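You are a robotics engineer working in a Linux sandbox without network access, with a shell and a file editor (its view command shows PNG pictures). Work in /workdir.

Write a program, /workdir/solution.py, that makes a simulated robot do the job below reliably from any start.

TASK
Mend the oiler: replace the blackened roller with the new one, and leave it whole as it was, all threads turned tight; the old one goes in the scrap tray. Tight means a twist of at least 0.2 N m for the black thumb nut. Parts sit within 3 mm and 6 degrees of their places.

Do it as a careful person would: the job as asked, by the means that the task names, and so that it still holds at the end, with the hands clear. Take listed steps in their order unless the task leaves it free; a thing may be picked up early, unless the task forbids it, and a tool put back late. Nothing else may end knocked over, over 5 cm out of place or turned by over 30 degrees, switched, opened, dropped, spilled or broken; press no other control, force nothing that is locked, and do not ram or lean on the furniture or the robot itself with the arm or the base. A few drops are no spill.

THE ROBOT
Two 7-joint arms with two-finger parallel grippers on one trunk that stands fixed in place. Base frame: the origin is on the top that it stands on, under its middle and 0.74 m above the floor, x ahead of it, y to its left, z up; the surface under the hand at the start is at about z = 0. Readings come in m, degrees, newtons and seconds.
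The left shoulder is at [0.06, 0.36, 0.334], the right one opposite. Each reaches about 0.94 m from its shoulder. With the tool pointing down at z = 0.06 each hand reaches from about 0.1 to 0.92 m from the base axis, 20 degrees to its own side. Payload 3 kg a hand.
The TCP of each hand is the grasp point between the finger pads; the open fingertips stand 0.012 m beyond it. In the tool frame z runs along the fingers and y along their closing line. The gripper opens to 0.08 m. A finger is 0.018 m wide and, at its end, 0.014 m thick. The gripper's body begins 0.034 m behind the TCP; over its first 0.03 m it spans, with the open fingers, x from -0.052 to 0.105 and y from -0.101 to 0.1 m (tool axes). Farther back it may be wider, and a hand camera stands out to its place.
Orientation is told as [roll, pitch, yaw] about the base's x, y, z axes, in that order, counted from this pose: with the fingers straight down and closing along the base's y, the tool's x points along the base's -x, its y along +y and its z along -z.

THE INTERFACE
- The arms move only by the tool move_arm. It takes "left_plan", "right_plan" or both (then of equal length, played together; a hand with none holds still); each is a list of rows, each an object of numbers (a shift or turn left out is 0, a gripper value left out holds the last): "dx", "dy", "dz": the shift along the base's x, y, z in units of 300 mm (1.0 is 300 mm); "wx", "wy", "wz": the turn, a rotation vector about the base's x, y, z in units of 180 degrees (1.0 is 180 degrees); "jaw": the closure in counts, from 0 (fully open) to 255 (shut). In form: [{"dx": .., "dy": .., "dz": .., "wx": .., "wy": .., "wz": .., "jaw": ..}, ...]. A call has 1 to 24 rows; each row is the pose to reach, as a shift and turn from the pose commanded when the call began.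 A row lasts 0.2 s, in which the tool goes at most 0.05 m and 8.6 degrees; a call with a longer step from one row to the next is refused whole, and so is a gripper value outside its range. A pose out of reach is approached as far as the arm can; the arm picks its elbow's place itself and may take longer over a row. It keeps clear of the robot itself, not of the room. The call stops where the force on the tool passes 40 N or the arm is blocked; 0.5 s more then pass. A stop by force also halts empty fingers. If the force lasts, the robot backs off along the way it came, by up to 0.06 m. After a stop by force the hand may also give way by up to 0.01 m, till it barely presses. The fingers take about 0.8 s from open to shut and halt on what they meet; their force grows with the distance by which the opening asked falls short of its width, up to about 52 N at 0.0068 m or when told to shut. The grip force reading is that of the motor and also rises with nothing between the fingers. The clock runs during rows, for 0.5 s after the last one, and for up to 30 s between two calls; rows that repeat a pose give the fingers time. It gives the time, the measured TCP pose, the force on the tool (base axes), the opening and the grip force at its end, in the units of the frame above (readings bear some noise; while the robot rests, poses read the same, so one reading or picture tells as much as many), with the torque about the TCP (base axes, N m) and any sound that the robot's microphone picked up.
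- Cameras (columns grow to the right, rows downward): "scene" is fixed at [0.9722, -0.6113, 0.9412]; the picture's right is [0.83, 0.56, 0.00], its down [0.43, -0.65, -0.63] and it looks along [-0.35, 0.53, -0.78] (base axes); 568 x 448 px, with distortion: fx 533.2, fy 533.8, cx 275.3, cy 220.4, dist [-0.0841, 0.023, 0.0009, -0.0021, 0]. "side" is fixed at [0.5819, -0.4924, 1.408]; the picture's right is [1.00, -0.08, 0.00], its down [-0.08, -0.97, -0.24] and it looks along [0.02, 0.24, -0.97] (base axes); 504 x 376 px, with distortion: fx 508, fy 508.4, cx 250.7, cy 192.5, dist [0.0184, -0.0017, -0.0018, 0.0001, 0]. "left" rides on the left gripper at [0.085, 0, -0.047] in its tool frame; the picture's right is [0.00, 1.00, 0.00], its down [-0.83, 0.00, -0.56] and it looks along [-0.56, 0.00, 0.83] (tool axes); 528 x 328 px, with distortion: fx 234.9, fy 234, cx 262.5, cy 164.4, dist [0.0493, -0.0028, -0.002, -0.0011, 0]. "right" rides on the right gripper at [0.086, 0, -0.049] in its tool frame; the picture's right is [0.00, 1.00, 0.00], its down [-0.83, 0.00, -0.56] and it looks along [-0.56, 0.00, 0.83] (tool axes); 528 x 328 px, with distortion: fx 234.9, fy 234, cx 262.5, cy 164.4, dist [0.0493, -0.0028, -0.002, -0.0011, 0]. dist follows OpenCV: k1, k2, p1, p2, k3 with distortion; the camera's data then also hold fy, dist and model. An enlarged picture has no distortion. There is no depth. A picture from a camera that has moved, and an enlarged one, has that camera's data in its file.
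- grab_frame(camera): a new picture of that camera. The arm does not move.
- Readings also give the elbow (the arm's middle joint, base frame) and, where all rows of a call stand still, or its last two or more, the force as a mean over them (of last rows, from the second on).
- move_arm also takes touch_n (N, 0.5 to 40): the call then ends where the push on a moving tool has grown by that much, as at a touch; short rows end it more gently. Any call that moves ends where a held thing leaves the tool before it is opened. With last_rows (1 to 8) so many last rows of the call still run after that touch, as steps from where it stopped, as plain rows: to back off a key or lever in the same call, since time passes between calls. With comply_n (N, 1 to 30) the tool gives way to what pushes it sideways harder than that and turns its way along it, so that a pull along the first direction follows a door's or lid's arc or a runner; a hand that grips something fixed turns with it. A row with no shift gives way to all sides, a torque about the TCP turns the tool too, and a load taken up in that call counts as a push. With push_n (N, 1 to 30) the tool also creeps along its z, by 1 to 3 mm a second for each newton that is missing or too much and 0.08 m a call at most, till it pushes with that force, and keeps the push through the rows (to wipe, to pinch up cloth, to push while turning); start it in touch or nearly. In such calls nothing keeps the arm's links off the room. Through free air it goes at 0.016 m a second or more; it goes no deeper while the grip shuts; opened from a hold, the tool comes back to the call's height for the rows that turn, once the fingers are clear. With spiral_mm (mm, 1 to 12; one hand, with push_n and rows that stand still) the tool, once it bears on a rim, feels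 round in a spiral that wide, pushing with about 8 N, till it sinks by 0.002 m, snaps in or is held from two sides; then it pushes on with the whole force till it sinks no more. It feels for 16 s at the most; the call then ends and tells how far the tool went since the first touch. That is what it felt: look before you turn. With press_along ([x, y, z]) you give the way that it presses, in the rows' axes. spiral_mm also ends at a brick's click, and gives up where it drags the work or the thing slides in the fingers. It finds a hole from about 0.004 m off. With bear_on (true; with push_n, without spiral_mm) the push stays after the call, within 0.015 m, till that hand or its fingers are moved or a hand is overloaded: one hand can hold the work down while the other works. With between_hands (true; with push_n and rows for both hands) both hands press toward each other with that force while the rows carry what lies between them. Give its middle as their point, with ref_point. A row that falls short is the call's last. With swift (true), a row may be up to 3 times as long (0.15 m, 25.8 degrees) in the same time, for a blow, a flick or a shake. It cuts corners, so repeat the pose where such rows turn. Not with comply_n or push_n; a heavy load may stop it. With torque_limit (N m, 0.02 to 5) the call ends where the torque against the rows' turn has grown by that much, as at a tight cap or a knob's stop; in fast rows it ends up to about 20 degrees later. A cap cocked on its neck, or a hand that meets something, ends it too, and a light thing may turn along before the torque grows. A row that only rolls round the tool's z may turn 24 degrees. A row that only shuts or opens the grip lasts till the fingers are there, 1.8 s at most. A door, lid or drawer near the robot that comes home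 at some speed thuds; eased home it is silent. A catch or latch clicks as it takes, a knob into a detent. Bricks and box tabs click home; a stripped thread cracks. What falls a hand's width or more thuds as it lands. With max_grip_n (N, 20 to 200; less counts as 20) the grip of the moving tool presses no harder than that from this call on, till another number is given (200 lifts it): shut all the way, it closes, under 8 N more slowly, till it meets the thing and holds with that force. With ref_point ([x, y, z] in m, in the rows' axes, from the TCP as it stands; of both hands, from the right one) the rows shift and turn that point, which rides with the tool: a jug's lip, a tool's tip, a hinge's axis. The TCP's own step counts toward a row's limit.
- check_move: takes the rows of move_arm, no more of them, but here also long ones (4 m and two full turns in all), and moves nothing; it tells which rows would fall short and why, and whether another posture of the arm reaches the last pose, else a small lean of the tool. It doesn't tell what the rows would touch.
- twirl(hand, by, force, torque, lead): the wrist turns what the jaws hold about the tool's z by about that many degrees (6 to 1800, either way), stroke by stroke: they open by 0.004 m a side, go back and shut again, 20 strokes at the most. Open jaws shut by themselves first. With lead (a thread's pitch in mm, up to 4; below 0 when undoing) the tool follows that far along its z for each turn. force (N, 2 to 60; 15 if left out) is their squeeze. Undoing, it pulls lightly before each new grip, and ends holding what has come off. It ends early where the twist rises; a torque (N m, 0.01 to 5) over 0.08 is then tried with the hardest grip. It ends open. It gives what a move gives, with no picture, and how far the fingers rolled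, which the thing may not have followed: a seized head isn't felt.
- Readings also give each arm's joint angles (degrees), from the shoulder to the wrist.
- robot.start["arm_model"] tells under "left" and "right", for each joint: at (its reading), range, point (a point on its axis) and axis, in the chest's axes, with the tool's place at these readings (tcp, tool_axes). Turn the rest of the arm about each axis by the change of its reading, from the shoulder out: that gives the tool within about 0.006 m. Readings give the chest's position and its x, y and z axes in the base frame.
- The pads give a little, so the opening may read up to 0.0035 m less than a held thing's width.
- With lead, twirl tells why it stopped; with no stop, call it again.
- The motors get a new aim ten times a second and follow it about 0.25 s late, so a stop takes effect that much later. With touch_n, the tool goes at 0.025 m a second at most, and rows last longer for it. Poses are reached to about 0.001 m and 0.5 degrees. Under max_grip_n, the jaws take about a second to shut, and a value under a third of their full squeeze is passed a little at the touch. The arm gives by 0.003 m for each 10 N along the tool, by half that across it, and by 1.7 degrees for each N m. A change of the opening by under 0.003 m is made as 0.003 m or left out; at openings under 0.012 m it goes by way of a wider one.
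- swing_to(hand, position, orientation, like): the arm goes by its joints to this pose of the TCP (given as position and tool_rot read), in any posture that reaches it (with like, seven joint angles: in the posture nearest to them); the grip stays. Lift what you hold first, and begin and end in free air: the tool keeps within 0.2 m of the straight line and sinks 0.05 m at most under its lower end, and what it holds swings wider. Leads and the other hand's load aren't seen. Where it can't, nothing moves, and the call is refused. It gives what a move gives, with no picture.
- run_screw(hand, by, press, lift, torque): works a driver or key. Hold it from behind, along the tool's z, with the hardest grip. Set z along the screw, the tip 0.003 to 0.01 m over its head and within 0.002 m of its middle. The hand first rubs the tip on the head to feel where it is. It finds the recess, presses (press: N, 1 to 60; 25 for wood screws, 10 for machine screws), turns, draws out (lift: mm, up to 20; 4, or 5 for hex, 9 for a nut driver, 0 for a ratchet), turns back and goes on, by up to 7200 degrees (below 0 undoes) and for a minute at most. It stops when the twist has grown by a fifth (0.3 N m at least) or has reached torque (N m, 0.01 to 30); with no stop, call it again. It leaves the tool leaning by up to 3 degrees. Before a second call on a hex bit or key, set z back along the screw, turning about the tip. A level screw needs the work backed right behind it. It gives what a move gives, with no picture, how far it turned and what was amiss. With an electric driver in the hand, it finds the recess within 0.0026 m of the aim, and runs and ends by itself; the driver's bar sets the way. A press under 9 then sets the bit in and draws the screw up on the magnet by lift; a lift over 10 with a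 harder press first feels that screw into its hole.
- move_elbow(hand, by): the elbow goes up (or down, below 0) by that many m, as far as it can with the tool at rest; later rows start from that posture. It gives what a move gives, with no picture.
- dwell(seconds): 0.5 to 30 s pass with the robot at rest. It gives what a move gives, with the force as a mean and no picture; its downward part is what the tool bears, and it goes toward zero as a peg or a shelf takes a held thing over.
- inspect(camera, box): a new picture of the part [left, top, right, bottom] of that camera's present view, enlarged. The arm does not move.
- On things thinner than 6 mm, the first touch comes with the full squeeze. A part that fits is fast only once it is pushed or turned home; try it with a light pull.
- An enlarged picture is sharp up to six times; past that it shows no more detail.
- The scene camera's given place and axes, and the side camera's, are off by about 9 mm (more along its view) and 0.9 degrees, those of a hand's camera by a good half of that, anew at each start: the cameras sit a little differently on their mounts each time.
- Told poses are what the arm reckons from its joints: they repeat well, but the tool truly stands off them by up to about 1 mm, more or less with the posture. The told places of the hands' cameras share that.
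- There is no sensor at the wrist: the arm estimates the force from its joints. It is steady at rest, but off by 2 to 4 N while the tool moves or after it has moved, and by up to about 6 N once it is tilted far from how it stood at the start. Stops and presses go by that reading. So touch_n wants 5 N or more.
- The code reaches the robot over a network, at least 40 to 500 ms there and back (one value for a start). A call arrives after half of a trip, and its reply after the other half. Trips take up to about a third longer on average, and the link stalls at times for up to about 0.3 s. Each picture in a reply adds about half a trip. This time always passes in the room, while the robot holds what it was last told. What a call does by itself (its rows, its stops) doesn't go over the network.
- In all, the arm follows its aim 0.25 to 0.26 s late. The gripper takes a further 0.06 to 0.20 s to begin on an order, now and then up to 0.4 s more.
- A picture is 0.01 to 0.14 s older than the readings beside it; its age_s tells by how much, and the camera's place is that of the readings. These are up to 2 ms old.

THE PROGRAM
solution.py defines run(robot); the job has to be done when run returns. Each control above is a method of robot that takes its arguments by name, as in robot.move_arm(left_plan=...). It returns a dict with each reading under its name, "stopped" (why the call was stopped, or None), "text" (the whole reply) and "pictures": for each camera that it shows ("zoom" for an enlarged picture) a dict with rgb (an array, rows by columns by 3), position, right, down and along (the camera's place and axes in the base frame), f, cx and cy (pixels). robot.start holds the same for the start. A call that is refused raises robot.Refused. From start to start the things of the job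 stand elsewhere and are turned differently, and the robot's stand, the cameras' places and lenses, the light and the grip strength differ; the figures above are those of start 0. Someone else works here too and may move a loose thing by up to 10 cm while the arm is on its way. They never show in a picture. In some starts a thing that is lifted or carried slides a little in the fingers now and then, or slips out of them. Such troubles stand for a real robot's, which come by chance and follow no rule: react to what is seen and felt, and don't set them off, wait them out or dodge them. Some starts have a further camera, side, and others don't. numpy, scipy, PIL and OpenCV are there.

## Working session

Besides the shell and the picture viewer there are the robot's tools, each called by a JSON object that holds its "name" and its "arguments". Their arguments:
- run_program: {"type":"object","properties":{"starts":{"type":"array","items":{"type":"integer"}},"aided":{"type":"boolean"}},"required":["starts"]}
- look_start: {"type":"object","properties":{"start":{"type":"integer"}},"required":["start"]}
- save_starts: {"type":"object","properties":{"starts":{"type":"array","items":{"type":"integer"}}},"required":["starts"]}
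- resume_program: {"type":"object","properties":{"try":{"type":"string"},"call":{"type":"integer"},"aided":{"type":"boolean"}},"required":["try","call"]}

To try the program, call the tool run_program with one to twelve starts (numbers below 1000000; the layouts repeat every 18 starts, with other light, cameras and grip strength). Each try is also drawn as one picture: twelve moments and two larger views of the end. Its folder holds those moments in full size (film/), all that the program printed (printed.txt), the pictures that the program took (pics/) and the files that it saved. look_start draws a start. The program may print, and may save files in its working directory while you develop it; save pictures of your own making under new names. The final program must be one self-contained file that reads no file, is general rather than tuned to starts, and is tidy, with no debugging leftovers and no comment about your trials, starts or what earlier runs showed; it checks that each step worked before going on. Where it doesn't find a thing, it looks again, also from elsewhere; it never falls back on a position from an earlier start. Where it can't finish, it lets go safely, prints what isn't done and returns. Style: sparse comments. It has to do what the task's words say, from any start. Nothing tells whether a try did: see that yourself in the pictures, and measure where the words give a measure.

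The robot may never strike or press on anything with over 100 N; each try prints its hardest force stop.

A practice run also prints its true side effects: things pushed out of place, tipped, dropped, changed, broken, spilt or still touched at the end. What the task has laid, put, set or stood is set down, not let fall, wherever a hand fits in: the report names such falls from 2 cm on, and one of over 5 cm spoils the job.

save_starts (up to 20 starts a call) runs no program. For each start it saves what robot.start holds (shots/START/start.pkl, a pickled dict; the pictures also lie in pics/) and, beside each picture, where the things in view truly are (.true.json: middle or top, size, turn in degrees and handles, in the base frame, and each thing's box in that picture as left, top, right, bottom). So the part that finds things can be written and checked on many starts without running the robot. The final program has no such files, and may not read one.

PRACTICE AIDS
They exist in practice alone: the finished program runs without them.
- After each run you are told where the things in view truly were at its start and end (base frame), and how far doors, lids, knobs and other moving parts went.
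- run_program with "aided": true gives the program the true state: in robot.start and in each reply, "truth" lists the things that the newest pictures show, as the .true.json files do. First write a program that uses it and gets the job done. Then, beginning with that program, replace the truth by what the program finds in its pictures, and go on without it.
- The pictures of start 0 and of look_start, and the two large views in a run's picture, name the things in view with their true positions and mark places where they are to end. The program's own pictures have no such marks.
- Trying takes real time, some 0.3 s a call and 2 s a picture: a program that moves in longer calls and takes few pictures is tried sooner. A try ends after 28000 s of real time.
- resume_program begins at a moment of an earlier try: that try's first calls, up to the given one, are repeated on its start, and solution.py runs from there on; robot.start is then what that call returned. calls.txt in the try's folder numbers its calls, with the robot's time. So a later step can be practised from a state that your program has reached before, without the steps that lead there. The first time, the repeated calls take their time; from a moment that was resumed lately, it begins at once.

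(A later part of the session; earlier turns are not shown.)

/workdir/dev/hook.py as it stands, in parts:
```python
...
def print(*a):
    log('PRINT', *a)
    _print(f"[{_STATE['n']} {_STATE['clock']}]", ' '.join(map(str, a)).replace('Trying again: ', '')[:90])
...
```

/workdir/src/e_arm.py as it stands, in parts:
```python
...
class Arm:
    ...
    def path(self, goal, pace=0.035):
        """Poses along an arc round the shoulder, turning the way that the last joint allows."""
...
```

{"name": "run_program", "arguments": {"starts": [200,201,202,203,204,205,206,207,208]}}

```text
start 200: the program ran to its end; ended at 788 s after 382 calls; force stops 0; side effects: none; picture: runs/036_start200/film.png
truly, at the start (base frame, m): new roller middle [0.607, -0.323, 0.015], turned 15.0 degrees; yellow upper roller middle [0.5, -0.145, 0.06], turned 0.0 degrees; red wick bar middle [0.5, -0.145, 0.082], turned 0.0 degrees; oiler bridge middle [0.5, -0.145, 0.115], turned 0.0 degrees; black thumb nut middle [0.443, -0.163, 0.107], turned 0.0 degrees; black thumb nut middle [0.557, -0.127, 0.107], turned 0.0 degrees; blackened roller middle [0.5, -0.145, 0.03], turned 0.0 degrees; scrap tray top [0.765, -0.03, 0.004], turned 0.0 degrees; oiler leaflet middle [0.595, 0.244, 0.133], turned 13.0 degrees; scrap tray middle [0.765, -0.03, 0.015], turned 0.0 degrees; wooden roller rest middle [0.696, -0.276, 0.016], turned -4.0 degrees
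truly, at the end (base frame, m): new roller middle [0.501, -0.145, 0.03], turned 0.0 degrees; yellow upper roller middle [0.501, -0.145, 0.06], turned 0.0 degrees; red wick bar middle [0.499, -0.145, 0.082], turned 0.0 degrees; oiler bridge middle [0.5, -0.144, 0.115], turned 0.0 degrees; black thumb nut middle [0.443, -0.163, 0.107], turned -46.0 degrees; black thumb nut middle [0.557, -0.127, 0.107], turned 18.0 degrees; blackened roller middle [0.754, -0.028, 0.019], turned 0.0 degrees; scrap tray top [0.765, -0.03, 0.004], turned 0.0 degrees; grey parts tray middle [0.235, -0.075, 0.008], turned 0.0 degrees; wooden roller rest middle [0.696, -0.276, 0.016], turned -5.0 degrees

start 201: the program ran to its end; ended at 735 s after 369 calls; force stops 0; side effects: none; picture: runs/036_start201/film.png
truly, at the start (base frame, m): new roller middle [0.351, 0.293, 0.015], turned 75.0 degrees; yellow upper roller middle [0.6, 0.145, 0.06], turned 180.0 degrees; oiler bridge middle [0.6, 0.145, 0.115], turned 180.0 degrees; black thumb nut middle [0.657, 0.163, 0.107], turned 180.0 degrees; black thumb nut middle [0.543, 0.127, 0.107], turned 180.0 degrees; blackened roller middle [0.6, 0.145, 0.03], turned 180.0 degrees; scrap tray top [0.419, 0.05, 0.004], turned -179.0 degrees; oiler leaflet middle [0.608, -0.197, 0.133], turned 170.0 degrees; scrap tray middle [0.419, 0.05, 0.015], turned -179.0 degrees; wooden roller rest middle [0.447, 0.318, 0.016], turned -150.0 degrees
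truly, at the end (base frame, m): new roller middle [0.601, 0.144, 0.03], turned 0.0 degrees; yellow upper roller middle [0.6, 0.144, 0.06], turned 180.0 degrees; oiler bridge middle [0.601, 0.145, 0.115], turned -180.0 degrees; black thumb nut middle [0.657, 0.163, 0.107], turned 100.0 degrees; black thumb nut middle [0.543, 0.127, 0.107], turned -119.0 degrees; blackened roller middle [0.419, 0.048, 0.019], turned -179.0 degrees; scrap tray top [0.419, 0.05, 0.004], turned -179.0 degrees; scrap tray middle [0.419, 0.05, 0.015], turned -179.0 degrees; wooden roller rest middle [0.447, 0.318, 0.016], turned -150.0 degrees; oiler leaflet middle [0.608, -0.197, 0.133], turned 170.0 degrees; grey parts tray middle [0.865, 0.075, 0.008], turned 180.0 degrees

start 202: the program ran to its end; ended at 864 s after 459 calls; force stops 0; side effects: none; picture: runs/036_start202/film.png
truly, at the start (base frame, m): new roller middle [0.56, -0.07, 0.015], turned -165.0 degrees; yellow upper roller middle [0.6, -0.145, 0.06], turned 0.0 degrees; red wick bar middle [0.6, -0.145, 0.082], turned 0.0 degrees; oiler bridge middle [0.6, -0.145, 0.115], turned 0.0 degrees; black thumb nut middle [0.543, -0.163, 0.107], turned 0.0 degrees; black thumb nut middle [0.657, -0.127, 0.107], turned 0.0 degrees; blackened roller middle [0.6, -0.145, 0.03], turned 0.0 degrees; scrap tray top [0.865, -0.03, 0.004], turned 0.0 degrees; oiler leaflet middle [0.475, 0.226, 0.133], turned -10.0 degrees
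truly, at the end (base frame, m): new roller middle [0.6, -0.145, 0.03], turned 180.0 degrees; yellow upper roller middle [0.6, -0.145, 0.06], turned 0.0 degrees; red wick bar middle [0.601, -0.145, 0.082], turned 0.0 degrees; oiler bridge middle [0.601, -0.145, 0.115], turned 0.0 degrees; black thumb nut middle [0.543, -0.163, 0.107], turned -63.0 degrees; black thumb nut middle [0.657, -0.127, 0.107], turned -40.0 degrees; blackened roller middle [0.853, -0.028, 0.019], turned 0.0 degrees; scrap tray top [0.865, -0.03, 0.004], turned 0.0 degrees; grey parts tray middle [0.335, -0.075, 0.008], turned 0.0 degrees; wooden roller rest middle [0.84, -0.16, 0.016], turned 0.0 degrees; oiler leaflet middle [0.475, 0.226, 0.133], turned -10.0 degrees
Trying again: the part slipped out of the fingers
Trying again: the part slipped out of the fingers
Trying again: the part slipped out of the fingers

start 203: the program ran to its end; ended at 740 s after 384 calls; force stops 1, the hardest at 40 N; side effects: none; picture: runs/036_start203/film.png
truly, at the start (base frame, m): new roller middle [0.641, -0.248, 0.015], turned 148.0 degrees; yellow upper roller middle [0.5, -0.145, 0.06], turned 0.0 degrees; red wick bar middle [0.5, -0.145, 0.082], turned 0.0 degrees; oiler bridge middle [0.5, -0.145, 0.115], turned 0.0 degrees; black thumb nut middle [0.443, -0.163, 0.107], turned 0.0 degrees; black thumb nut middle [0.557, -0.127, 0.107], turned 0.0 degrees; blackened roller middle [0.5, -0.145, 0.03], turned 0.0 degrees; scrap tray top [0.765, -0.03, 0.004], turned 0.0 degrees; oiler leaflet middle [0.395, 0.24, 0.133], turned 9.0 degrees; grey parts tray middle [0.235, -0.075, 0.008], turned 0.0 degrees; scrap tray middle [0.765, -0.03, 0.015], turned 0.0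 degrees; wooden roller rest middle [0.74, -0.16, 0.016], turned 0.0 degrees
truly, at the end (base frame, m): new roller middle [0.501, -0.145, 0.03], turned 0.0 degrees; yellow upper roller middle [0.5, -0.145, 0.06], turned 0.0 degrees; red wick bar middle [0.5, -0.145, 0.082], turned 0.0 degrees; oiler bridge middle [0.5, -0.145, 0.115], turned 0.0 degrees; black thumb nut middle [0.443, -0.163, 0.107], turned -53.0 degrees; black thumb nut middle [0.557, -0.127, 0.107], turned -116.0 degrees; blackened roller middle [0.765, -0.029, 0.019], turned 0.0 degrees; scrap tray top [0.765, -0.03, 0.004], turned 0.0 degrees; grey parts tray middle [0.235, -0.075, 0.008], turned 0.0 degrees; wooden roller rest middle [0.74, -0.16, 0.016], turned 0.0 degrees
Trying again: the part slipped out of the fingers

start 204: the program ran to its end; ended at 1068 s after 503 calls; force stops 0; side effects: none; picture: runs/036_start204/film.png
truly, at the start (base frame, m): new roller middle [0.582, -0.203, 0.015], turned 5.0 degrees; yellow upper roller middle [0.5, -0.145, 0.06], turned 0.0 degrees; red wick bar middle [0.5, -0.145, 0.082], turned 0.0 degrees; oiler bridge middle [0.5, -0.145, 0.115], turned 0.0 degrees; black thumb nut middle [0.443, -0.163, 0.107], turned 0.0 degrees; black thumb nut middle [0.557, -0.127, 0.107], turned 0.0 degrees; blackened roller middle [0.5, -0.145, 0.03], turned 0.0 degrees; scrap tray top [0.765, -0.03, 0.004], turned 0.0 degrees; oiler leaflet middle [0.505, 0.209, 0.133], turned -4.0 degrees; scrap tray middle [0.765, -0.03, 0.015], turned 0.0 degrees
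truly, at the end (base frame, m): new roller middle [0.5, -0.145, 0.03], turned 0.0 degrees; yellow upper roller middle [0.5, -0.145, 0.06], turned 0.0 degrees; red wick bar middle [0.5, -0.145, 0.082], turned 0.0 degrees; oiler bridge middle [0.5, -0.146, 0.115], turned 0.0 degrees; black thumb nut middle [0.443, -0.163, 0.107], turned -153.0 degrees; black thumb nut middle [0.557, -0.127, 0.107], turned -68.0 degrees; blackened roller middle [0.766, -0.03, 0.019], turned 0.0 degrees; scrap tray top [0.765, -0.03, 0.004], turned 0.0 degrees; grey parts tray middle [0.235, -0.075, 0.008], turned 0.0 degrees; wooden roller rest middle [0.74, -0.16, 0.016], turned 0.0 degrees; oiler leaflet middle [0.505, 0.209, 0.133], turned -4.0 degrees
Trying again: the part slipped out of the fingers
Trying again: the bridge first had to be pushed into the open
Trying again: the bridge first had to be pushed into the open
Trying again: the bridge first had to be pushed into the open
Trying again: the wick bar is no longer seen in its place
Trying again: the part slipped out of the fingers

start 205: the program ran to its end; ended at 871 s after 445 calls; force stops 0; side effects: none; picture: runs/036_start205/film.png
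truly, at the start (base frame, m): new roller middle [0.677, -0.231, 0.015], turned -145.0 degrees; yellow upper roller middle [0.6, -0.145, 0.06], turned 0.0 degrees; red wick bar middle [0.6, -0.145, 0.082], turned 0.0 degrees; oiler bridge middle [0.6, -0.145, 0.115], turned 0.0 degrees; black thumb nut middle [0.543, -0.163, 0.107], turned 0.0 degrees; black thumb nut middle [0.657, -0.127, 0.107], turned 0.0 degrees; blackened roller middle [0.6, -0.145, 0.03], turned 0.0 degrees; scrap tray top [0.865, -0.03, 0.004], turned 0.0 degrees; oiler leaflet middle [0.662, 0.199, 0.133], turned 10.0 degrees; grey parts tray middle [0.335, -0.075, 0.008], turned 0.0 degrees; scrap tray middle [0.865, -0.03, 0.015], turned 0.0 degrees
truly, at the end (base frame, m): new roller middle [0.6, -0.145, 0.03], turned -180.0 degrees; yellow upper roller middle [0.599, -0.144, 0.06], turned 0.0 degrees; red wick bar middle [0.6, -0.145, 0.082], turned 0.0 degrees; oiler bridge middle [0.6, -0.145, 0.115], turned 0.0 degrees; black thumb nut middle [0.543, -0.163, 0.107], turned 162.0 degrees; black thumb nut middle [0.657, -0.127, 0.107], turned 82.0 degrees; blackened roller middle [0.853, -0.028, 0.019], turned 180.0 degrees; scrap tray top [0.865, -0.03, 0.004], turned 0.0 degrees; grey parts tray middle [0.335, -0.075, 0.008], turned 0.0 degrees; wooden roller rest middle [0.84, -0.16, 0.016], turned 0.0 degrees; oiler leaflet middle [0.662, 0.199, 0.133], turned 10.0 degrees
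Trying again: the part slipped out of the fingers
Trying again: the part slipped out of the fingers

start 206: the program ran to its end; ended at 749 s after 400 calls; force stops 0; side effects: none; picture: runs/036_start206/film.png
truly, at the start (base frame, m): new roller middle [0.581, -0.211, 0.015], turned -11.0 degrees; yellow upper roller middle [0.55, -0.145, 0.06], turned 0.0 degrees; red wick bar middle [0.55, -0.145, 0.082], turned 0.0 degrees; oiler bridge middle [0.55, -0.145, 0.115], turned 0.0 degrees; black thumb nut middle [0.493, -0.163, 0.107], turned 0.0 degrees; black thumb nut middle [0.607, -0.127, 0.107], turned 0.0 degrees; blackened roller middle [0.55, -0.145, 0.03], turned 0.0 degrees; scrap tray top [0.815, -0.03, 0.004], turned 0.0 degrees; oiler leaflet middle [0.465, 0.169, 0.133], turned 0.0 degrees; scrap tray middle [0.815, -0.03, 0.015], turned 0.0 degrees
truly, at the end (base frame, m): new roller middle [0.551, -0.145, 0.03], turned 180.0 degrees; yellow upper roller middle [0.55, -0.145, 0.06], turned 0.0 degrees; red wick bar middle [0.55, -0.145, 0.082], turned 0.0 degrees; oiler bridge middle [0.55, -0.145, 0.115], turned 0.0 degrees; black thumb nut middle [0.493, -0.163, 0.107], turned 70.0 degrees; black thumb nut middle [0.607, -0.127, 0.107], turned 82.0 degrees; blackened roller middle [0.805, -0.029, 0.019], turned 0.0 degrees; scrap tray top [0.815, -0.03, 0.004], turned 0.0 degrees; grey parts tray middle [0.285, -0.075, 0.008], turned 0.0 degrees; oiler leaflet middle [0.465, 0.169, 0.133], turned 0.0 degrees; wooden roller rest middle [0.79, -0.16, 0.016], turned 0.0 degrees

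start 207: the program ran to its end; ended at 823 s after 439 calls; force stops 0; side effects: none; picture: runs/036_start207/film.png
truly, at the start (base frame, m): new roller middle [0.575, -0.063, 0.015], turned 143.0 degrees; yellow upper roller middle [0.5, -0.145, 0.06], turned 0.0 degrees; red wick bar middle [0.5, -0.145, 0.082], turned 0.0 degrees; oiler bridge middle [0.5, -0.145, 0.115], turned 0.0 degrees; black thumb nut middle [0.443, -0.163, 0.107], turned 0.0 degrees; black thumb nut middle [0.557, -0.127, 0.107], turned 0.0 degrees; blackened roller middle [0.5, -0.145, 0.03], turned 0.0 degrees; scrap tray top [0.765, -0.03, 0.004], turned 0.0 degrees; oiler leaflet middle [0.518, 0.227, 0.133], turned 11.0 degrees; scrap tray middle [0.765, -0.03, 0.015], turned 0.0 degrees; wooden roller rest middle [0.74, -0.16, 0.016], turned 0.0 degrees
truly, at the end (base frame, m): new roller middle [0.5, -0.145, 0.03], turned 0.0 degrees; yellow upper roller middle [0.499, -0.145, 0.06], turned 0.0 degrees; red wick bar middle [0.5, -0.145, 0.082], turned 0.0 degrees; oiler bridge middle [0.499, -0.145, 0.115], turned 0.0 degrees; black thumb nut middle [0.443, -0.163, 0.107], turned 39.0 degrees; black thumb nut middle [0.557, -0.127, 0.107], turned 82.0 degrees; blackened roller middle [0.765, -0.03, 0.019], turned 0.0 degrees; scrap tray top [0.765, -0.03, 0.004], turned 0.0 degrees; grey parts tray middle [0.235, -0.075, 0.008], turned 0.0 degrees; wooden roller rest middle [0.74, -0.16, 0.016], turned 0.0 degrees; oiler leaflet middle [0.518, 0.227, 0.133], turned 11.0 degrees
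Trying again: the yellow roller is no longer seen in its place
Trying again: the part slipped out of the fingers

start 208: the program ran to its end; ended at 767 s after 380 calls; force stops 0; side effects: none; picture: runs/036_start208/film.png
truly, at the start (base frame, m): new roller middle [0.608, -0.248, 0.015], turned -175.0 degrees; yellow upper roller middle [0.5, -0.145, 0.06], turned 0.0 degrees; red wick bar middle [0.5, -0.145, 0.082], turned 0.0 degrees; oiler bridge middle [0.5, -0.145, 0.115], turned 0.0 degrees; black thumb nut middle [0.443, -0.163, 0.107], turned 0.0 degrees; black thumb nut middle [0.557, -0.127, 0.107], turned 0.0 degrees; blackened roller middle [0.5, -0.145, 0.03], turned 0.0 degrees; scrap tray top [0.765, -0.03, 0.004], turned 0.0 degrees; oiler leaflet middle [0.422, 0.22, 0.133], turned 14.0 degrees; scrap tray middle [0.765, -0.03, 0.015], turned 0.0 degrees; wooden roller rest middle [0.74, -0.16, 0.016], turned 0.0 degrees
truly, at the end (base frame, m): new roller middle [0.5, -0.145, 0.03], turned 180.0 degrees; yellow upper roller middle [0.5, -0.145, 0.06], turned 0.0 degrees; red wick bar middle [0.502, -0.145, 0.082], turned 0.0 degrees; oiler bridge middle [0.499, -0.145, 0.115], turned -1.0 degrees; black thumb nut middle [0.443, -0.163, 0.107], turned 69.0 degrees; black thumb nut middle [0.557, -0.127, 0.107], turned -9.0 degrees; blackened roller middle [0.764, -0.029, 0.019], turned -1.0 degrees; scrap tray top [0.765, -0.03, 0.004], turned 0.0 degrees; grey parts tray middle [0.235, -0.075, 0.008], turned 0.0 degrees; wooden roller rest middle [0.74, -0.16, 0.016], turned 0.0 degrees; oiler leaflet middle [0.422, 0.22, 0.133], turned 14.0 degrees
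```

View /workdir/runs/036_start201/film.png

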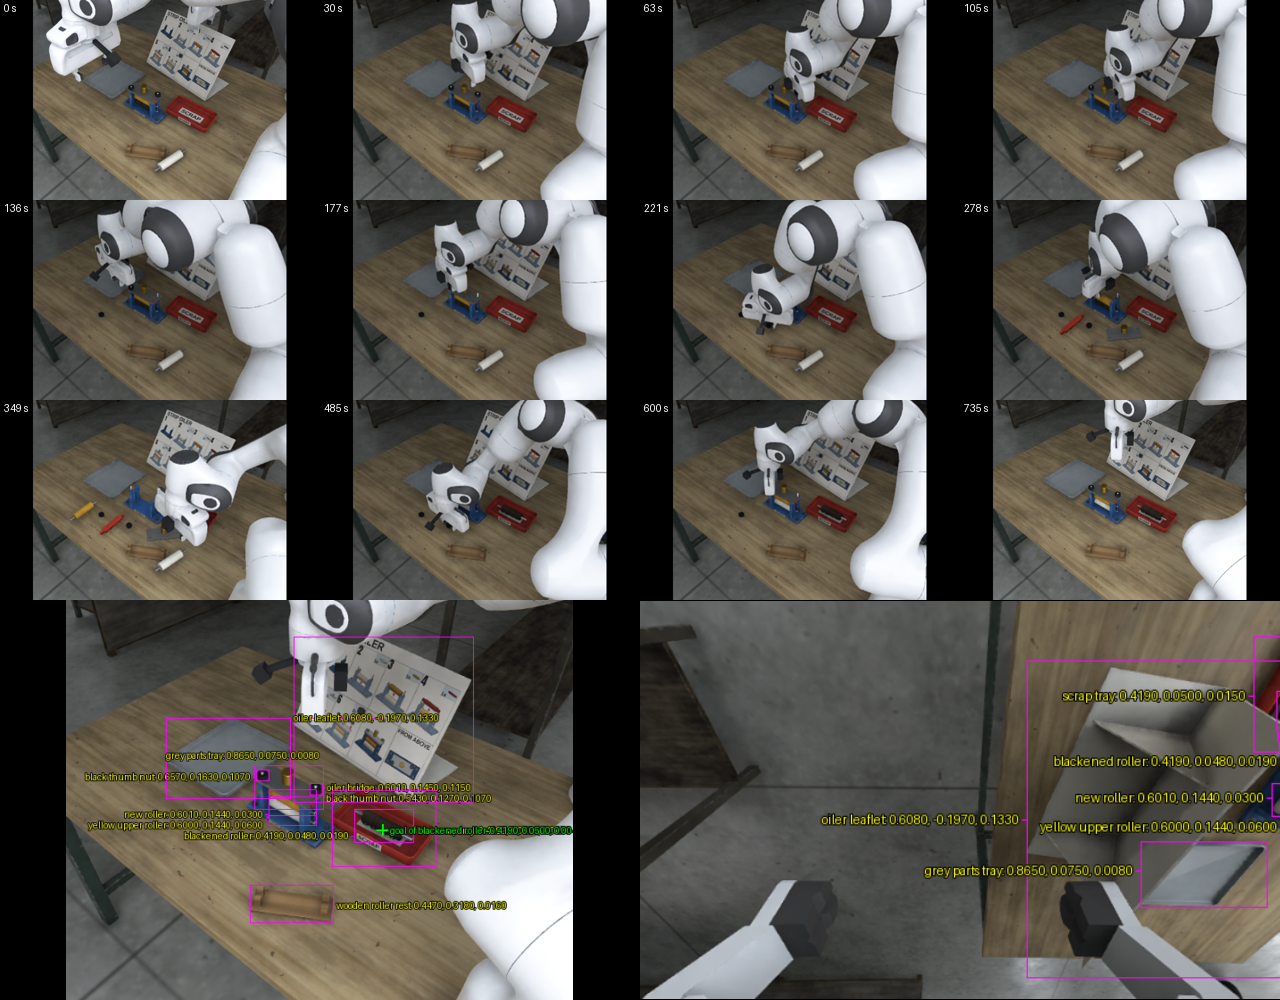

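```bash
cd /workdir; ls runs/036_start203 runs/036_start203/pics | head -150 | tr '\n' ' '; echo; grep -v -E "move_arm$|grab_frame$" runs/036_start203/calls.txt | head; cat runs/036_start203/printed.txt; ls runs/036_start203/film
```

```text
runs/036_start203: calls.txt film film.png pics printed.txt solution.py  runs/036_start203/pics: 000_left.json 000_left.png 000_right.json 000_right.png 000_scene.json 000_scene.png 000_side.json 000_side.png 006_right.json 006_right.png 009_right.json 009_right.png 011_right.json 011_right.png 014_right.json 014_right.png 016_right.json 016_right.png 019_right.json 019_right.png 021_right.json 021_right.png 024_right.json 024_right.png 026_right.json 026_right.png 065_right.json 065_right.png 103_right.json 103_right.png 119_right.json 119_right.png 133_right.json 133_right.png 147_right.json 147_right.png 165_right.json 165_right.png 167_right.json 167_right.png 173_right.json 173_right.png 175_right.json 175_right.png 179_right.json 179_right.png 188_right.json 188_right.png 195_right.json 195_right.png 197_right.json 197_right.png 201_right.json 201_right.png 211_right.json 211_right.png 217_right.json 217_right.png 219_right.json 219_right.png 224_right.json 224_right.png 233_right.json 233_right.png 240_right.json 240_right.png 242_right.json 242_right.png 246_right.json 246_right.png 253_right.json 253_right.png 259_right.json 259_right.png 261_right.json 261_right.png 265_right.json 265_right.png 274_right.json 274_right.png 276_right.json 276_right.png 278_right.json 278_right.png 280_right.json 280_right.png 282_right.json 282_right.png 287_right.json 287_right.png 295_right.json 295_right.png 302_right.json 302_right.png 304_right.json 304_right.png 356_right.json 356_right.png 358_right.json 358_right.png 362_right.json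 362_right.png 370_right.json 370_right.png 378_right.json 378_right.png 380_right.json 380_right.png 430_right.json 430_right.png 
Trying again: the part slipped out of the fingers
00_0s.png
01_28s.png
02_72s.png
03_101s.png
04_128s.png
05_166s.png
06_237s.png
07_294s.png
08_369s.png
09_458s.png
10_632s.png
11_740s.png
```

```bash
cd /workdir && cat > dev/mp.py <<'EOF'
import sys,glob,cv2,numpy as np,os
run=sys.argv[1]; ims=[]
for n in sys.argv[2:]:
    f=glob.glob(f'{run}/pics/{int(n):03d}_*.png')[0]; im=cv2.imread(f); cv2.putText(im,os.path.basename(f),(5,18),0,0.6,(0,255,255),2); ims.append(im)
while len(ims)%3: ims.append(ims[0]*0)
cv2.imwrite('/tmp/a.png',np.vstack([np.hstack(ims[k:k+3]) for k in range(0,len(ims),3)]))
EOF
ls runs/036_start201/pics | grep png | tr '\n' ' '; python dev/mp.py runs/036_start203 253 259 261 265 274 276 287 295 302 304 356 358; awk 'NR>=205 && NR<=275' runs/036_start203/calls.txt | tr '\n' ';'
```

```text
000_left.png 000_right.png 000_scene.png 000_side.png 006_left.png 009_left.png 011_left.png 014_left.png 016_left.png 019_left.png 021_left.png 024_left.png 026_left.png 064_left.png 106_left.png 122_left.png 136_left.png 151_left.png 168_left.png 170_left.png 176_left.png 178_left.png 184_left.png 193_left.png 200_left.png 202_left.png 206_left.png 214_left.png 221_left.png 224_left.png 228_left.png 238_left.png 244_left.png 246_left.png 250_left.png 258_left.png 263_left.png 265_left.png 269_left.png 279_left.png 285_left.png 287_left.png 340_left.png 342_left.png 346_left.png 354_left.png 361_left.png 363_left.png 414_left.png 205 416.8 s move_arm;206 417.8 s move_arm;207 419.2 s move_arm;208 419.4 s grab_frame;209 420.8 s move_arm;210 424.2 s move_arm;211 425.4 s move_arm;212 427.7 s move_arm;213 429.7 s move_arm;214 430.7 s move_arm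;215 430.8 s grab_frame;216 432.2 s move_arm;217 434.9 s move_arm;218 435.9 s move_arm;219 437.3 s move_arm;220 437.4 s grab_frame;221 440.0 s move_arm;222 440.1 s grab_frame;223 441.7 s move_arm;224 442.5 s move_arm;225 444.1 s move_arm;226 444.3 s grab_frame;227 447.5 s move_arm;228 448.9 s move_arm;229 450.3 s move_arm;230 451.5 s move_arm;231 453.1 s move_arm;232 454.6 s move_arm;233 458.2 s move_arm;234 458.4 s grab_frame;235 461.5 s move_arm;236 461.6 s grab_frame;237 464.7 s move_arm;238 464.8 s grab_frame;239 467.9 s move_arm;240 468.2 s grab_frame;241 482.2 s move_arm;242 482.3 s grab_frame;243 483.9 s move_arm;244 484.7 s move_arm;245 486.4 s move_arm;246 486.5 s grab_frame;247 487.8 s move_arm;248 490.8 s move_arm;249 492.0 s move_arm;250 494.4 s move_arm;251 499.2 s move_arm;252 503.3 s move_arm;253 504.3 s move_arm;254 504.4 s grab_frame;255 505.7 s move_arm;256 506.7 s move_arm;257 508.9 s move_arm;258 509.9 s move_arm;259 511.4 s move_arm;260 511.5 s grab_frame;261 512.7 s move_arm;262 512.8 s grab_frame;263 514.0 s move_arm;264 515.3 s move_arm;265 516.4 s move_arm;266 517.4 s move_arm;267 518.4 s move_arm;268 521.0 s move_arm;269 524.5 s move_arm;270 527.9 s move_arm;271 531.8 s move_arm;272 535.7 s move_arm;273 539.8 s move_arm;274 544.0 s move_arm;275 547.4 s move_arm;
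```

View /tmp/a.png

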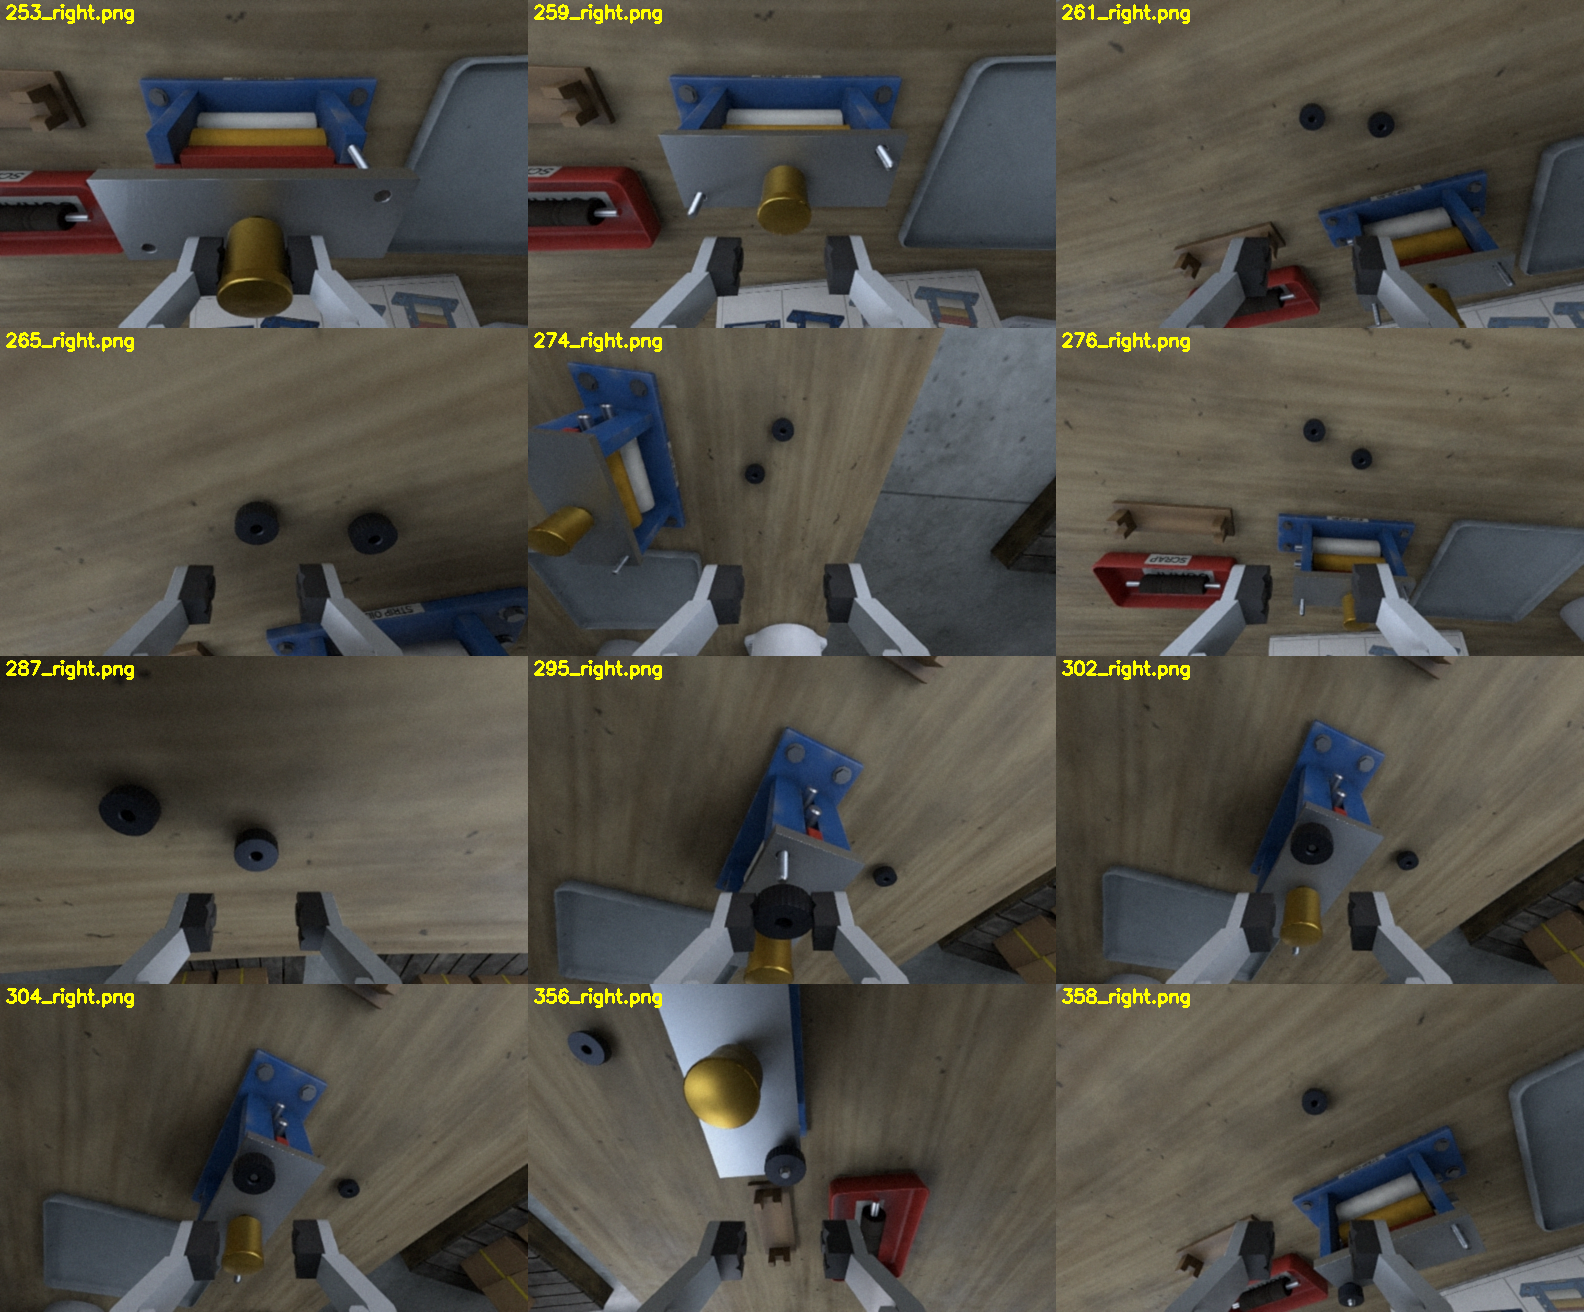

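```bash
cd /workdir && cp solution.py final_v1.py && cat > solution.py <<'EOF'
def run(robot):
    s = robot.start
    print(s.get('stopped'), s.get('clock'), s.get('right_position'), s.get('right_tool_rot'), s.get('right_ft_force'), s.get('right_opening'), s.get('right_joint angles'))
EOF
awk '{t=$2; printf "%s:%s%s ", $1, ($4=="grab_frame"?"L":""), ($4=="grab_frame"?"":sprintf("%.1f",t-p)); p=t}' runs/036_start203/calls.txt
```

```text
1:1.9 2:4.5 3:0.8 4:2.6 5:L 6:3.6 7:L 8:3.8 9:L 10:3.8 11:L 12:3.9 13:L 14:2.7 15:L 16:3.7 17:L 18:4.0 19:L 20:3.7 21:L 22:5.6 23:1.2 24:1.0 25:1.1 26:2.6 27:3.4 28:3.4 29:3.4 30:3.9 31:3.4 32:3.4 33:3.4 34:3.9 35:3.5 36:3.5 37:3.4 38:3.8 39:3.4 40:3.5 41:3.4 42:1.0 43:0.9 44:3.4 45:3.6 46:1.1 47:1.2 48:4.6 49:L 50:1.6 51:3.2 52:1.1 53:2.4 54:4.8 55:1.3 56:0.8 57:1.0 58:1.0 59:2.7 60:3.5 61:3.8 62:3.5 63:3.6 64:3.5 65:3.8 66:3.9 67:3.4 68:3.4 69:3.4 70:3.7 71:3.8 72:3.4 73:3.5 74:3.7 75:1.1 76:1.4 77:3.6 78:L 79:1.8 80:3.2 81:1.1 82:2.4 83:2.6 84:1.1 85:1.0 86:1.0 87:1.1 88:3.4 89:1.2 90:1.5 91:3.7 92:L 93:1.9 94:3.5 95:1.4 96:2.2 97:2.1 98:0.8 99:1.3 100:1.0 101:3.0 102:1.3 103:1.6 104:3.5 105:L 106:1.7 107:3.4 108:1.5 109:2.4 110:2.0 111:1.1 112:1.2 113:3.1 114:1.5 115:2.0 116:4.2 117:L 118:1.7 119:3.5 120:1.0 121:2.4 122:2.8 123:1.3 124:1.4 125:1.1 126:1.0 127:1.0 128:3.9 129:1.2 130:2.3 131:1.4 132:3.4 133:L 134:3.8 135:L 136:1.6 137:3.5 138:1.4 139:2.5 140:L 141:5.3 142:L 143:1.8 144:1.3 145:1.6 146:L 147:1.2 148:1.1 149:3.0 150:1.2 151:2.4 152:4.5 153:1.4 154:L 155:1.2 156:1.1 157:5.0 158:1.1 159:2.2 160:L 161:3.2 162:L 163:1.6 164:1.6 165:1.6 166:L 167:1.2 168:1.1 169:1.0 170:3.0 171:2.0 172:2.4 173:2.6 174:1.3 175:L 176:1.2 177:1.1 178:3.8 179:1.0 180:2.0 181:L 182:2.6 183:L 184:1.6 185:0.9 186:1.6 187:L 188:1.3 189:1.0 190:1.1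 191:3.1 192:1.2 193:2.4 194:2.1 195:1.2 196:L 197:1.2 198:1.1 199:2.6 200:1.0 201:1.6 202:L 203:2.5 204:L 205:1.8 206:1.0 207:1.4 208:L 209:1.4 210:3.4 211:1.2 212:2.3 213:2.0 214:1.0 215:L 216:1.4 217:2.7 218:1.0 219:1.4 220:L 221:2.6 222:L 223:1.6 224:0.8 225:1.6 226:L 227:3.2 228:1.4 229:1.4 230:1.2 231:1.6 232:1.5 233:3.6 234:L 235:3.1 236:L 237:3.1 238:L 239:3.1 240:L 241:14.0 242:L 243:1.6 244:0.8 245:1.7 246:L 247:1.3 248:3.0 249:1.2 250:2.4 251:4.8 252:4.1 253:1.0 254:L 255:1.3 256:1.0 257:2.2 258:1.0 259:1.5 260:L 261:1.2 262:L 263:1.2 264:1.3 265:1.1 266:1.0 267:1.0 268:2.6 269:3.5 270:3.4 271:3.9 272:3.9 273:4.1 274:4.2 275:3.4 276:3.8 277:3.5 278:3.5 279:3.4 280:3.9 281:3.4 282:3.9 283:3.4 284:3.5 285:3.4 286:2.9 287:1.0 288:1.0 289:1.1 290:1.0 291:1.1 292:1.0 293:1.0 294:1.0 295:1.1 296:1.0 297:1.1 298:1.0 299:1.0 300:1.0 301:1.1 302:1.0 303:1.0 304:1.1 305:1.0 306:1.0 307:1.0 308:1.1 309:1.0 310:1.4 311:L 312:3.0 313:L 314:1.7 315:1.4 316:1.6 317:L 318:1.3 319:3.0 320:1.2 321:2.4 322:4.7 323:1.0 324:L 325:1.3 326:1.0 327:1.0 328:1.5 329:1.9 330:1.0 331:1.5 332:L 333:1.2 334:L 335:1.1 336:0.9 337:1.0 338:1.0 339:2.7 340:3.4 341:3.4 342:3.5 343:3.4 344:3.4 345:3.9 346:3.4 347:3.5 348:3.4 349:3.4 350:3.5 351:3.4 352:3.4 353:3.4 354:3.6 355:3.5 356:3.4 357:2.9 358:0.8 359:1.0 360:1.1 361:1.0 362:1.1 363:1.0 364:1.0 365:1.0 366:1.1 367:1.0 368:1.0 369:1.1 370:1.0 371:1.0 372:1.0 373:1.0 374:1.1 375:1.0 376:1.0 377:1.0 378:1.1 379:1.0 380:1.0 381:1.4 382:L 383:1.2 384:2.2 
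```

{"name": "resume_program", "arguments": {"try": "runs/036_start203", "call": 232}}

```text
start 203: the program ran to its end; ended at 455 s after 0 calls; force stops 1, the hardest at 40 N; side effects: none; picture: runs/037_start203/film.png
truly, at the start (base frame, m): new roller middle [0.641, -0.248, 0.015], turned 148.0 degrees; yellow upper roller middle [0.5, -0.145, 0.06], turned 0.0 degrees; red wick bar middle [0.5, -0.145, 0.082], turned 0.0 degrees; oiler bridge middle [0.5, -0.145, 0.115], turned 0.0 degrees; black thumb nut middle [0.443, -0.163, 0.107], turned 0.0 degrees; black thumb nut middle [0.557, -0.127, 0.107], turned 0.0 degrees; blackened roller middle [0.5, -0.145, 0.03], turned 0.0 degrees; scrap tray top [0.765, -0.03, 0.004], turned 0.0 degrees; oiler leaflet middle [0.395, 0.24, 0.133], turned 9.0 degrees; grey parts tray middle [0.235, -0.075, 0.008], turned 0.0 degrees; scrap tray middle [0.765, -0.03, 0.015], turned 0.0 degrees; wooden roller rest middle [0.74, -0.16, 0.016], turned 0.0 degrees
truly, at the end (base frame, m): new roller middle [0.501, -0.145, 0.03], turned 0.0 degrees; yellow upper roller middle [0.5, -0.145, 0.06], turned 0.0 degrees; red wick bar middle [0.5, -0.145, 0.082], turned 0.0 degrees; oiler bridge middle [0.5, -0.145, 0.115], turned 0.0 degrees; black thumb nut middle [0.5, -0.28, 0.007], turned -177.0 degrees; black thumb nut middle [0.56, -0.31, 0.007], turned -35.0 degrees; blackened roller middle [0.765, -0.029, 0.019], turned 0.0 degrees; scrap tray top [0.765, -0.03, 0.004], turned 0.0 degrees; wooden roller rest middle [0.74, -0.16, 0.016], turned 0.0 degrees; scrap tray middle [0.765, -0.03, 0.015], turned 0.0 degrees
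None 454.6 [0.5602, -0.3094, 0.2101] [0.0, 0.1, 70.3] [1.0, -1.8, 0.8] 0.0361 [-59.3, 5.9, 65.1, 135.2, -8.1, 42.6, -58.7]
```

{"name": "resume_program", "arguments": {"try": "runs/036_start203", "call": 227}}

```text
start 203: the program ran to its end; ended at 448 s after 0 calls; force stops 1, the hardest at 40 N; side effects: none; picture: runs/038_start203/film.png
truly, at the start (base frame, m): new roller middle [0.641, -0.248, 0.015], turned 148.0 degrees; yellow upper roller middle [0.5, -0.145, 0.06], turned 0.0 degrees; red wick bar middle [0.5, -0.145, 0.082], turned 0.0 degrees; oiler bridge middle [0.5, -0.145, 0.115], turned 0.0 degrees; black thumb nut middle [0.443, -0.163, 0.107], turned 0.0 degrees; black thumb nut middle [0.557, -0.127, 0.107], turned 0.0 degrees; blackened roller middle [0.5, -0.145, 0.03], turned 0.0 degrees; scrap tray top [0.765, -0.03, 0.004], turned 0.0 degrees; oiler leaflet middle [0.395, 0.24, 0.133], turned 9.0 degrees; grey parts tray middle [0.235, -0.075, 0.008], turned 0.0 degrees; scrap tray middle [0.765, -0.03, 0.015], turned 0.0 degrees; wooden roller rest middle [0.74, -0.16, 0.016], turned 0.0 degrees
truly, at the end (base frame, m): new roller middle [0.501, -0.145, 0.03], turned 0.0 degrees; yellow upper roller middle [0.5, -0.145, 0.06], turned 0.0 degrees; red wick bar middle [0.5, -0.145, 0.082], turned 0.0 degrees; oiler bridge middle [0.5, -0.145, 0.115], turned 0.0 degrees; black thumb nut middle [0.5, -0.28, 0.007], turned -177.0 degrees; black thumb nut middle [0.56, -0.31, 0.007], turned -37.0 degrees; blackened roller middle [0.765, -0.029, 0.019], turned 0.0 degrees; scrap tray top [0.765, -0.03, 0.004], turned 0.0 degrees; wooden roller rest middle [0.74, -0.16, 0.016], turned 0.0 degrees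; scrap tray middle [0.765, -0.03, 0.015], turned 0.0 degrees; grey parts tray middle [0.235, -0.075, 0.008], turned 0.0 degrees
None 447.5 [0.561, -0.3099, 0.0149] [0.0, 0.2, 70.3] [1.3, 0.5, 1.7] 0.0368 [-33.6, 37.1, 33.3, 130.2, -49.6, 26.0, -29.7]
```

{"name": "resume_program", "arguments": {"try": "runs/036_start203", "call": 128}}

```text
start 203: the program ran to its end; ended at 294 s after 0 calls; force stops 1, the hardest at 40 N; side effects: none; picture: runs/039_start203/film.png
truly, at the start (base frame, m): new roller middle [0.641, -0.248, 0.015], turned 148.0 degrees; yellow upper roller middle [0.5, -0.145, 0.06], turned 0.0 degrees; red wick bar middle [0.5, -0.145, 0.082], turned 0.0 degrees; oiler bridge middle [0.5, -0.145, 0.115], turned 0.0 degrees; black thumb nut middle [0.443, -0.163, 0.107], turned 0.0 degrees; black thumb nut middle [0.557, -0.127, 0.107], turned 0.0 degrees; blackened roller middle [0.5, -0.145, 0.03], turned 0.0 degrees; scrap tray top [0.765, -0.03, 0.004], turned 0.0 degrees; oiler leaflet middle [0.395, 0.24, 0.133], turned 9.0 degrees; grey parts tray middle [0.235, -0.075, 0.008], turned 0.0 degrees; scrap tray middle [0.765, -0.03, 0.015], turned 0.0 degrees; wooden roller rest middle [0.74, -0.16, 0.016], turned 0.0 degrees
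truly, at the end (base frame, m): new roller middle [0.641, -0.248, 0.015], turned 148.0 degrees; yellow upper roller middle [0.658, -0.37, 0.015], turned 0.0 degrees; red wick bar middle [0.431, -0.302, 0.008], turned -45.0 degrees; oiler bridge middle [0.546, 0.005, 0.023], turned -45.0 degrees; black thumb nut middle [0.5, -0.28, 0.007], turned -177.0 degrees; black thumb nut middle [0.56, -0.31, 0.007], turned -37.0 degrees; blackened roller middle [0.5, -0.145, 0.03], turned 0.0 degrees; scrap tray top [0.765, -0.03, 0.004], turned 0.0 degrees; wooden roller rest middle [0.74, -0.16, 0.016], turned 0.0 degrees; grey parts tray middle [0.235, -0.075, 0.008], turned 0.0 degrees; scrap tray middle [0.765, -0.03, 0.015], turned 0.0 degrees; oiler leaflet middle [0.395, 0.24, 0.133], turned 9.0 degrees
None 294.4 [0.4878, -0.1451, 0.0332] [0.0, 0.2, -0.3] [-0.3, -0.5, 2.1] 0.0419 [-0.2, 27.3, 21.9, 137.9, -30.9, 19.3, 49.2]
```

{"name": "resume_program", "arguments": {"try": "runs/036_start203", "call": 80}}

```text
start 203: the program ran to its end; ended at 205 s after 0 calls; force stops 1, the hardest at 40 N; side effects: wj oiler nut1 is still touched; picture: runs/040_start203/film.png
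truly, at the start (base frame, m): new roller middle [0.641, -0.248, 0.015], turned 148.0 degrees; yellow upper roller middle [0.5, -0.145, 0.06], turned 0.0 degrees; red wick bar middle [0.5, -0.145, 0.082], turned 0.0 degrees; oiler bridge middle [0.5, -0.145, 0.115], turned 0.0 degrees; black thumb nut middle [0.443, -0.163, 0.107], turned 0.0 degrees; black thumb nut middle [0.557, -0.127, 0.107], turned 0.0 degrees; blackened roller middle [0.5, -0.145, 0.03], turned 0.0 degrees; scrap tray top [0.765, -0.03, 0.004], turned 0.0 degrees; oiler leaflet middle [0.395, 0.24, 0.133], turned 9.0 degrees; grey parts tray middle [0.235, -0.075, 0.008], turned 0.0 degrees; scrap tray middle [0.765, -0.03, 0.015], turned 0.0 degrees; wooden roller rest middle [0.74, -0.16, 0.016], turned 0.0 degrees
truly, at the end (base frame, m): new roller middle [0.641, -0.248, 0.015], turned 148.0 degrees; yellow upper roller middle [0.5, -0.145, 0.06], turned 0.0 degrees; red wick bar middle [0.5, -0.145, 0.082], turned 0.0 degrees; oiler bridge middle [0.5, -0.145, 0.115], turned 0.0 degrees; black thumb nut middle [0.5, -0.28, 0.007], turned -177.0 degrees; black thumb nut middle [0.56, -0.31, 0.007], turned -37.0 degrees; blackened roller middle [0.5, -0.145, 0.03], turned 0.0 degrees; scrap tray top [0.765, -0.03, 0.004], turned 0.0 degrees; wooden roller rest middle [0.74, -0.16, 0.016], turned 0.0 degrees; scrap tray middle [0.765, -0.03, 0.015], turned 0.0 degrees; grey parts tray middle [0.235, -0.075, 0.008], turned 0.0 degrees
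stopped in row 13 (right hand): the force on the tool passed its limit at 40 N (the readings are from after the stop); the commanded pose is now the measured one 205.2 [0.5596, -0.3098, 0.014] [-0.2, -0.2, 160.4] [1.6, 0.5, 2.1] 0.0235 [-31.1, 36.1, 30.7, 130.8, -46.3, 24.2, -122.1]
```

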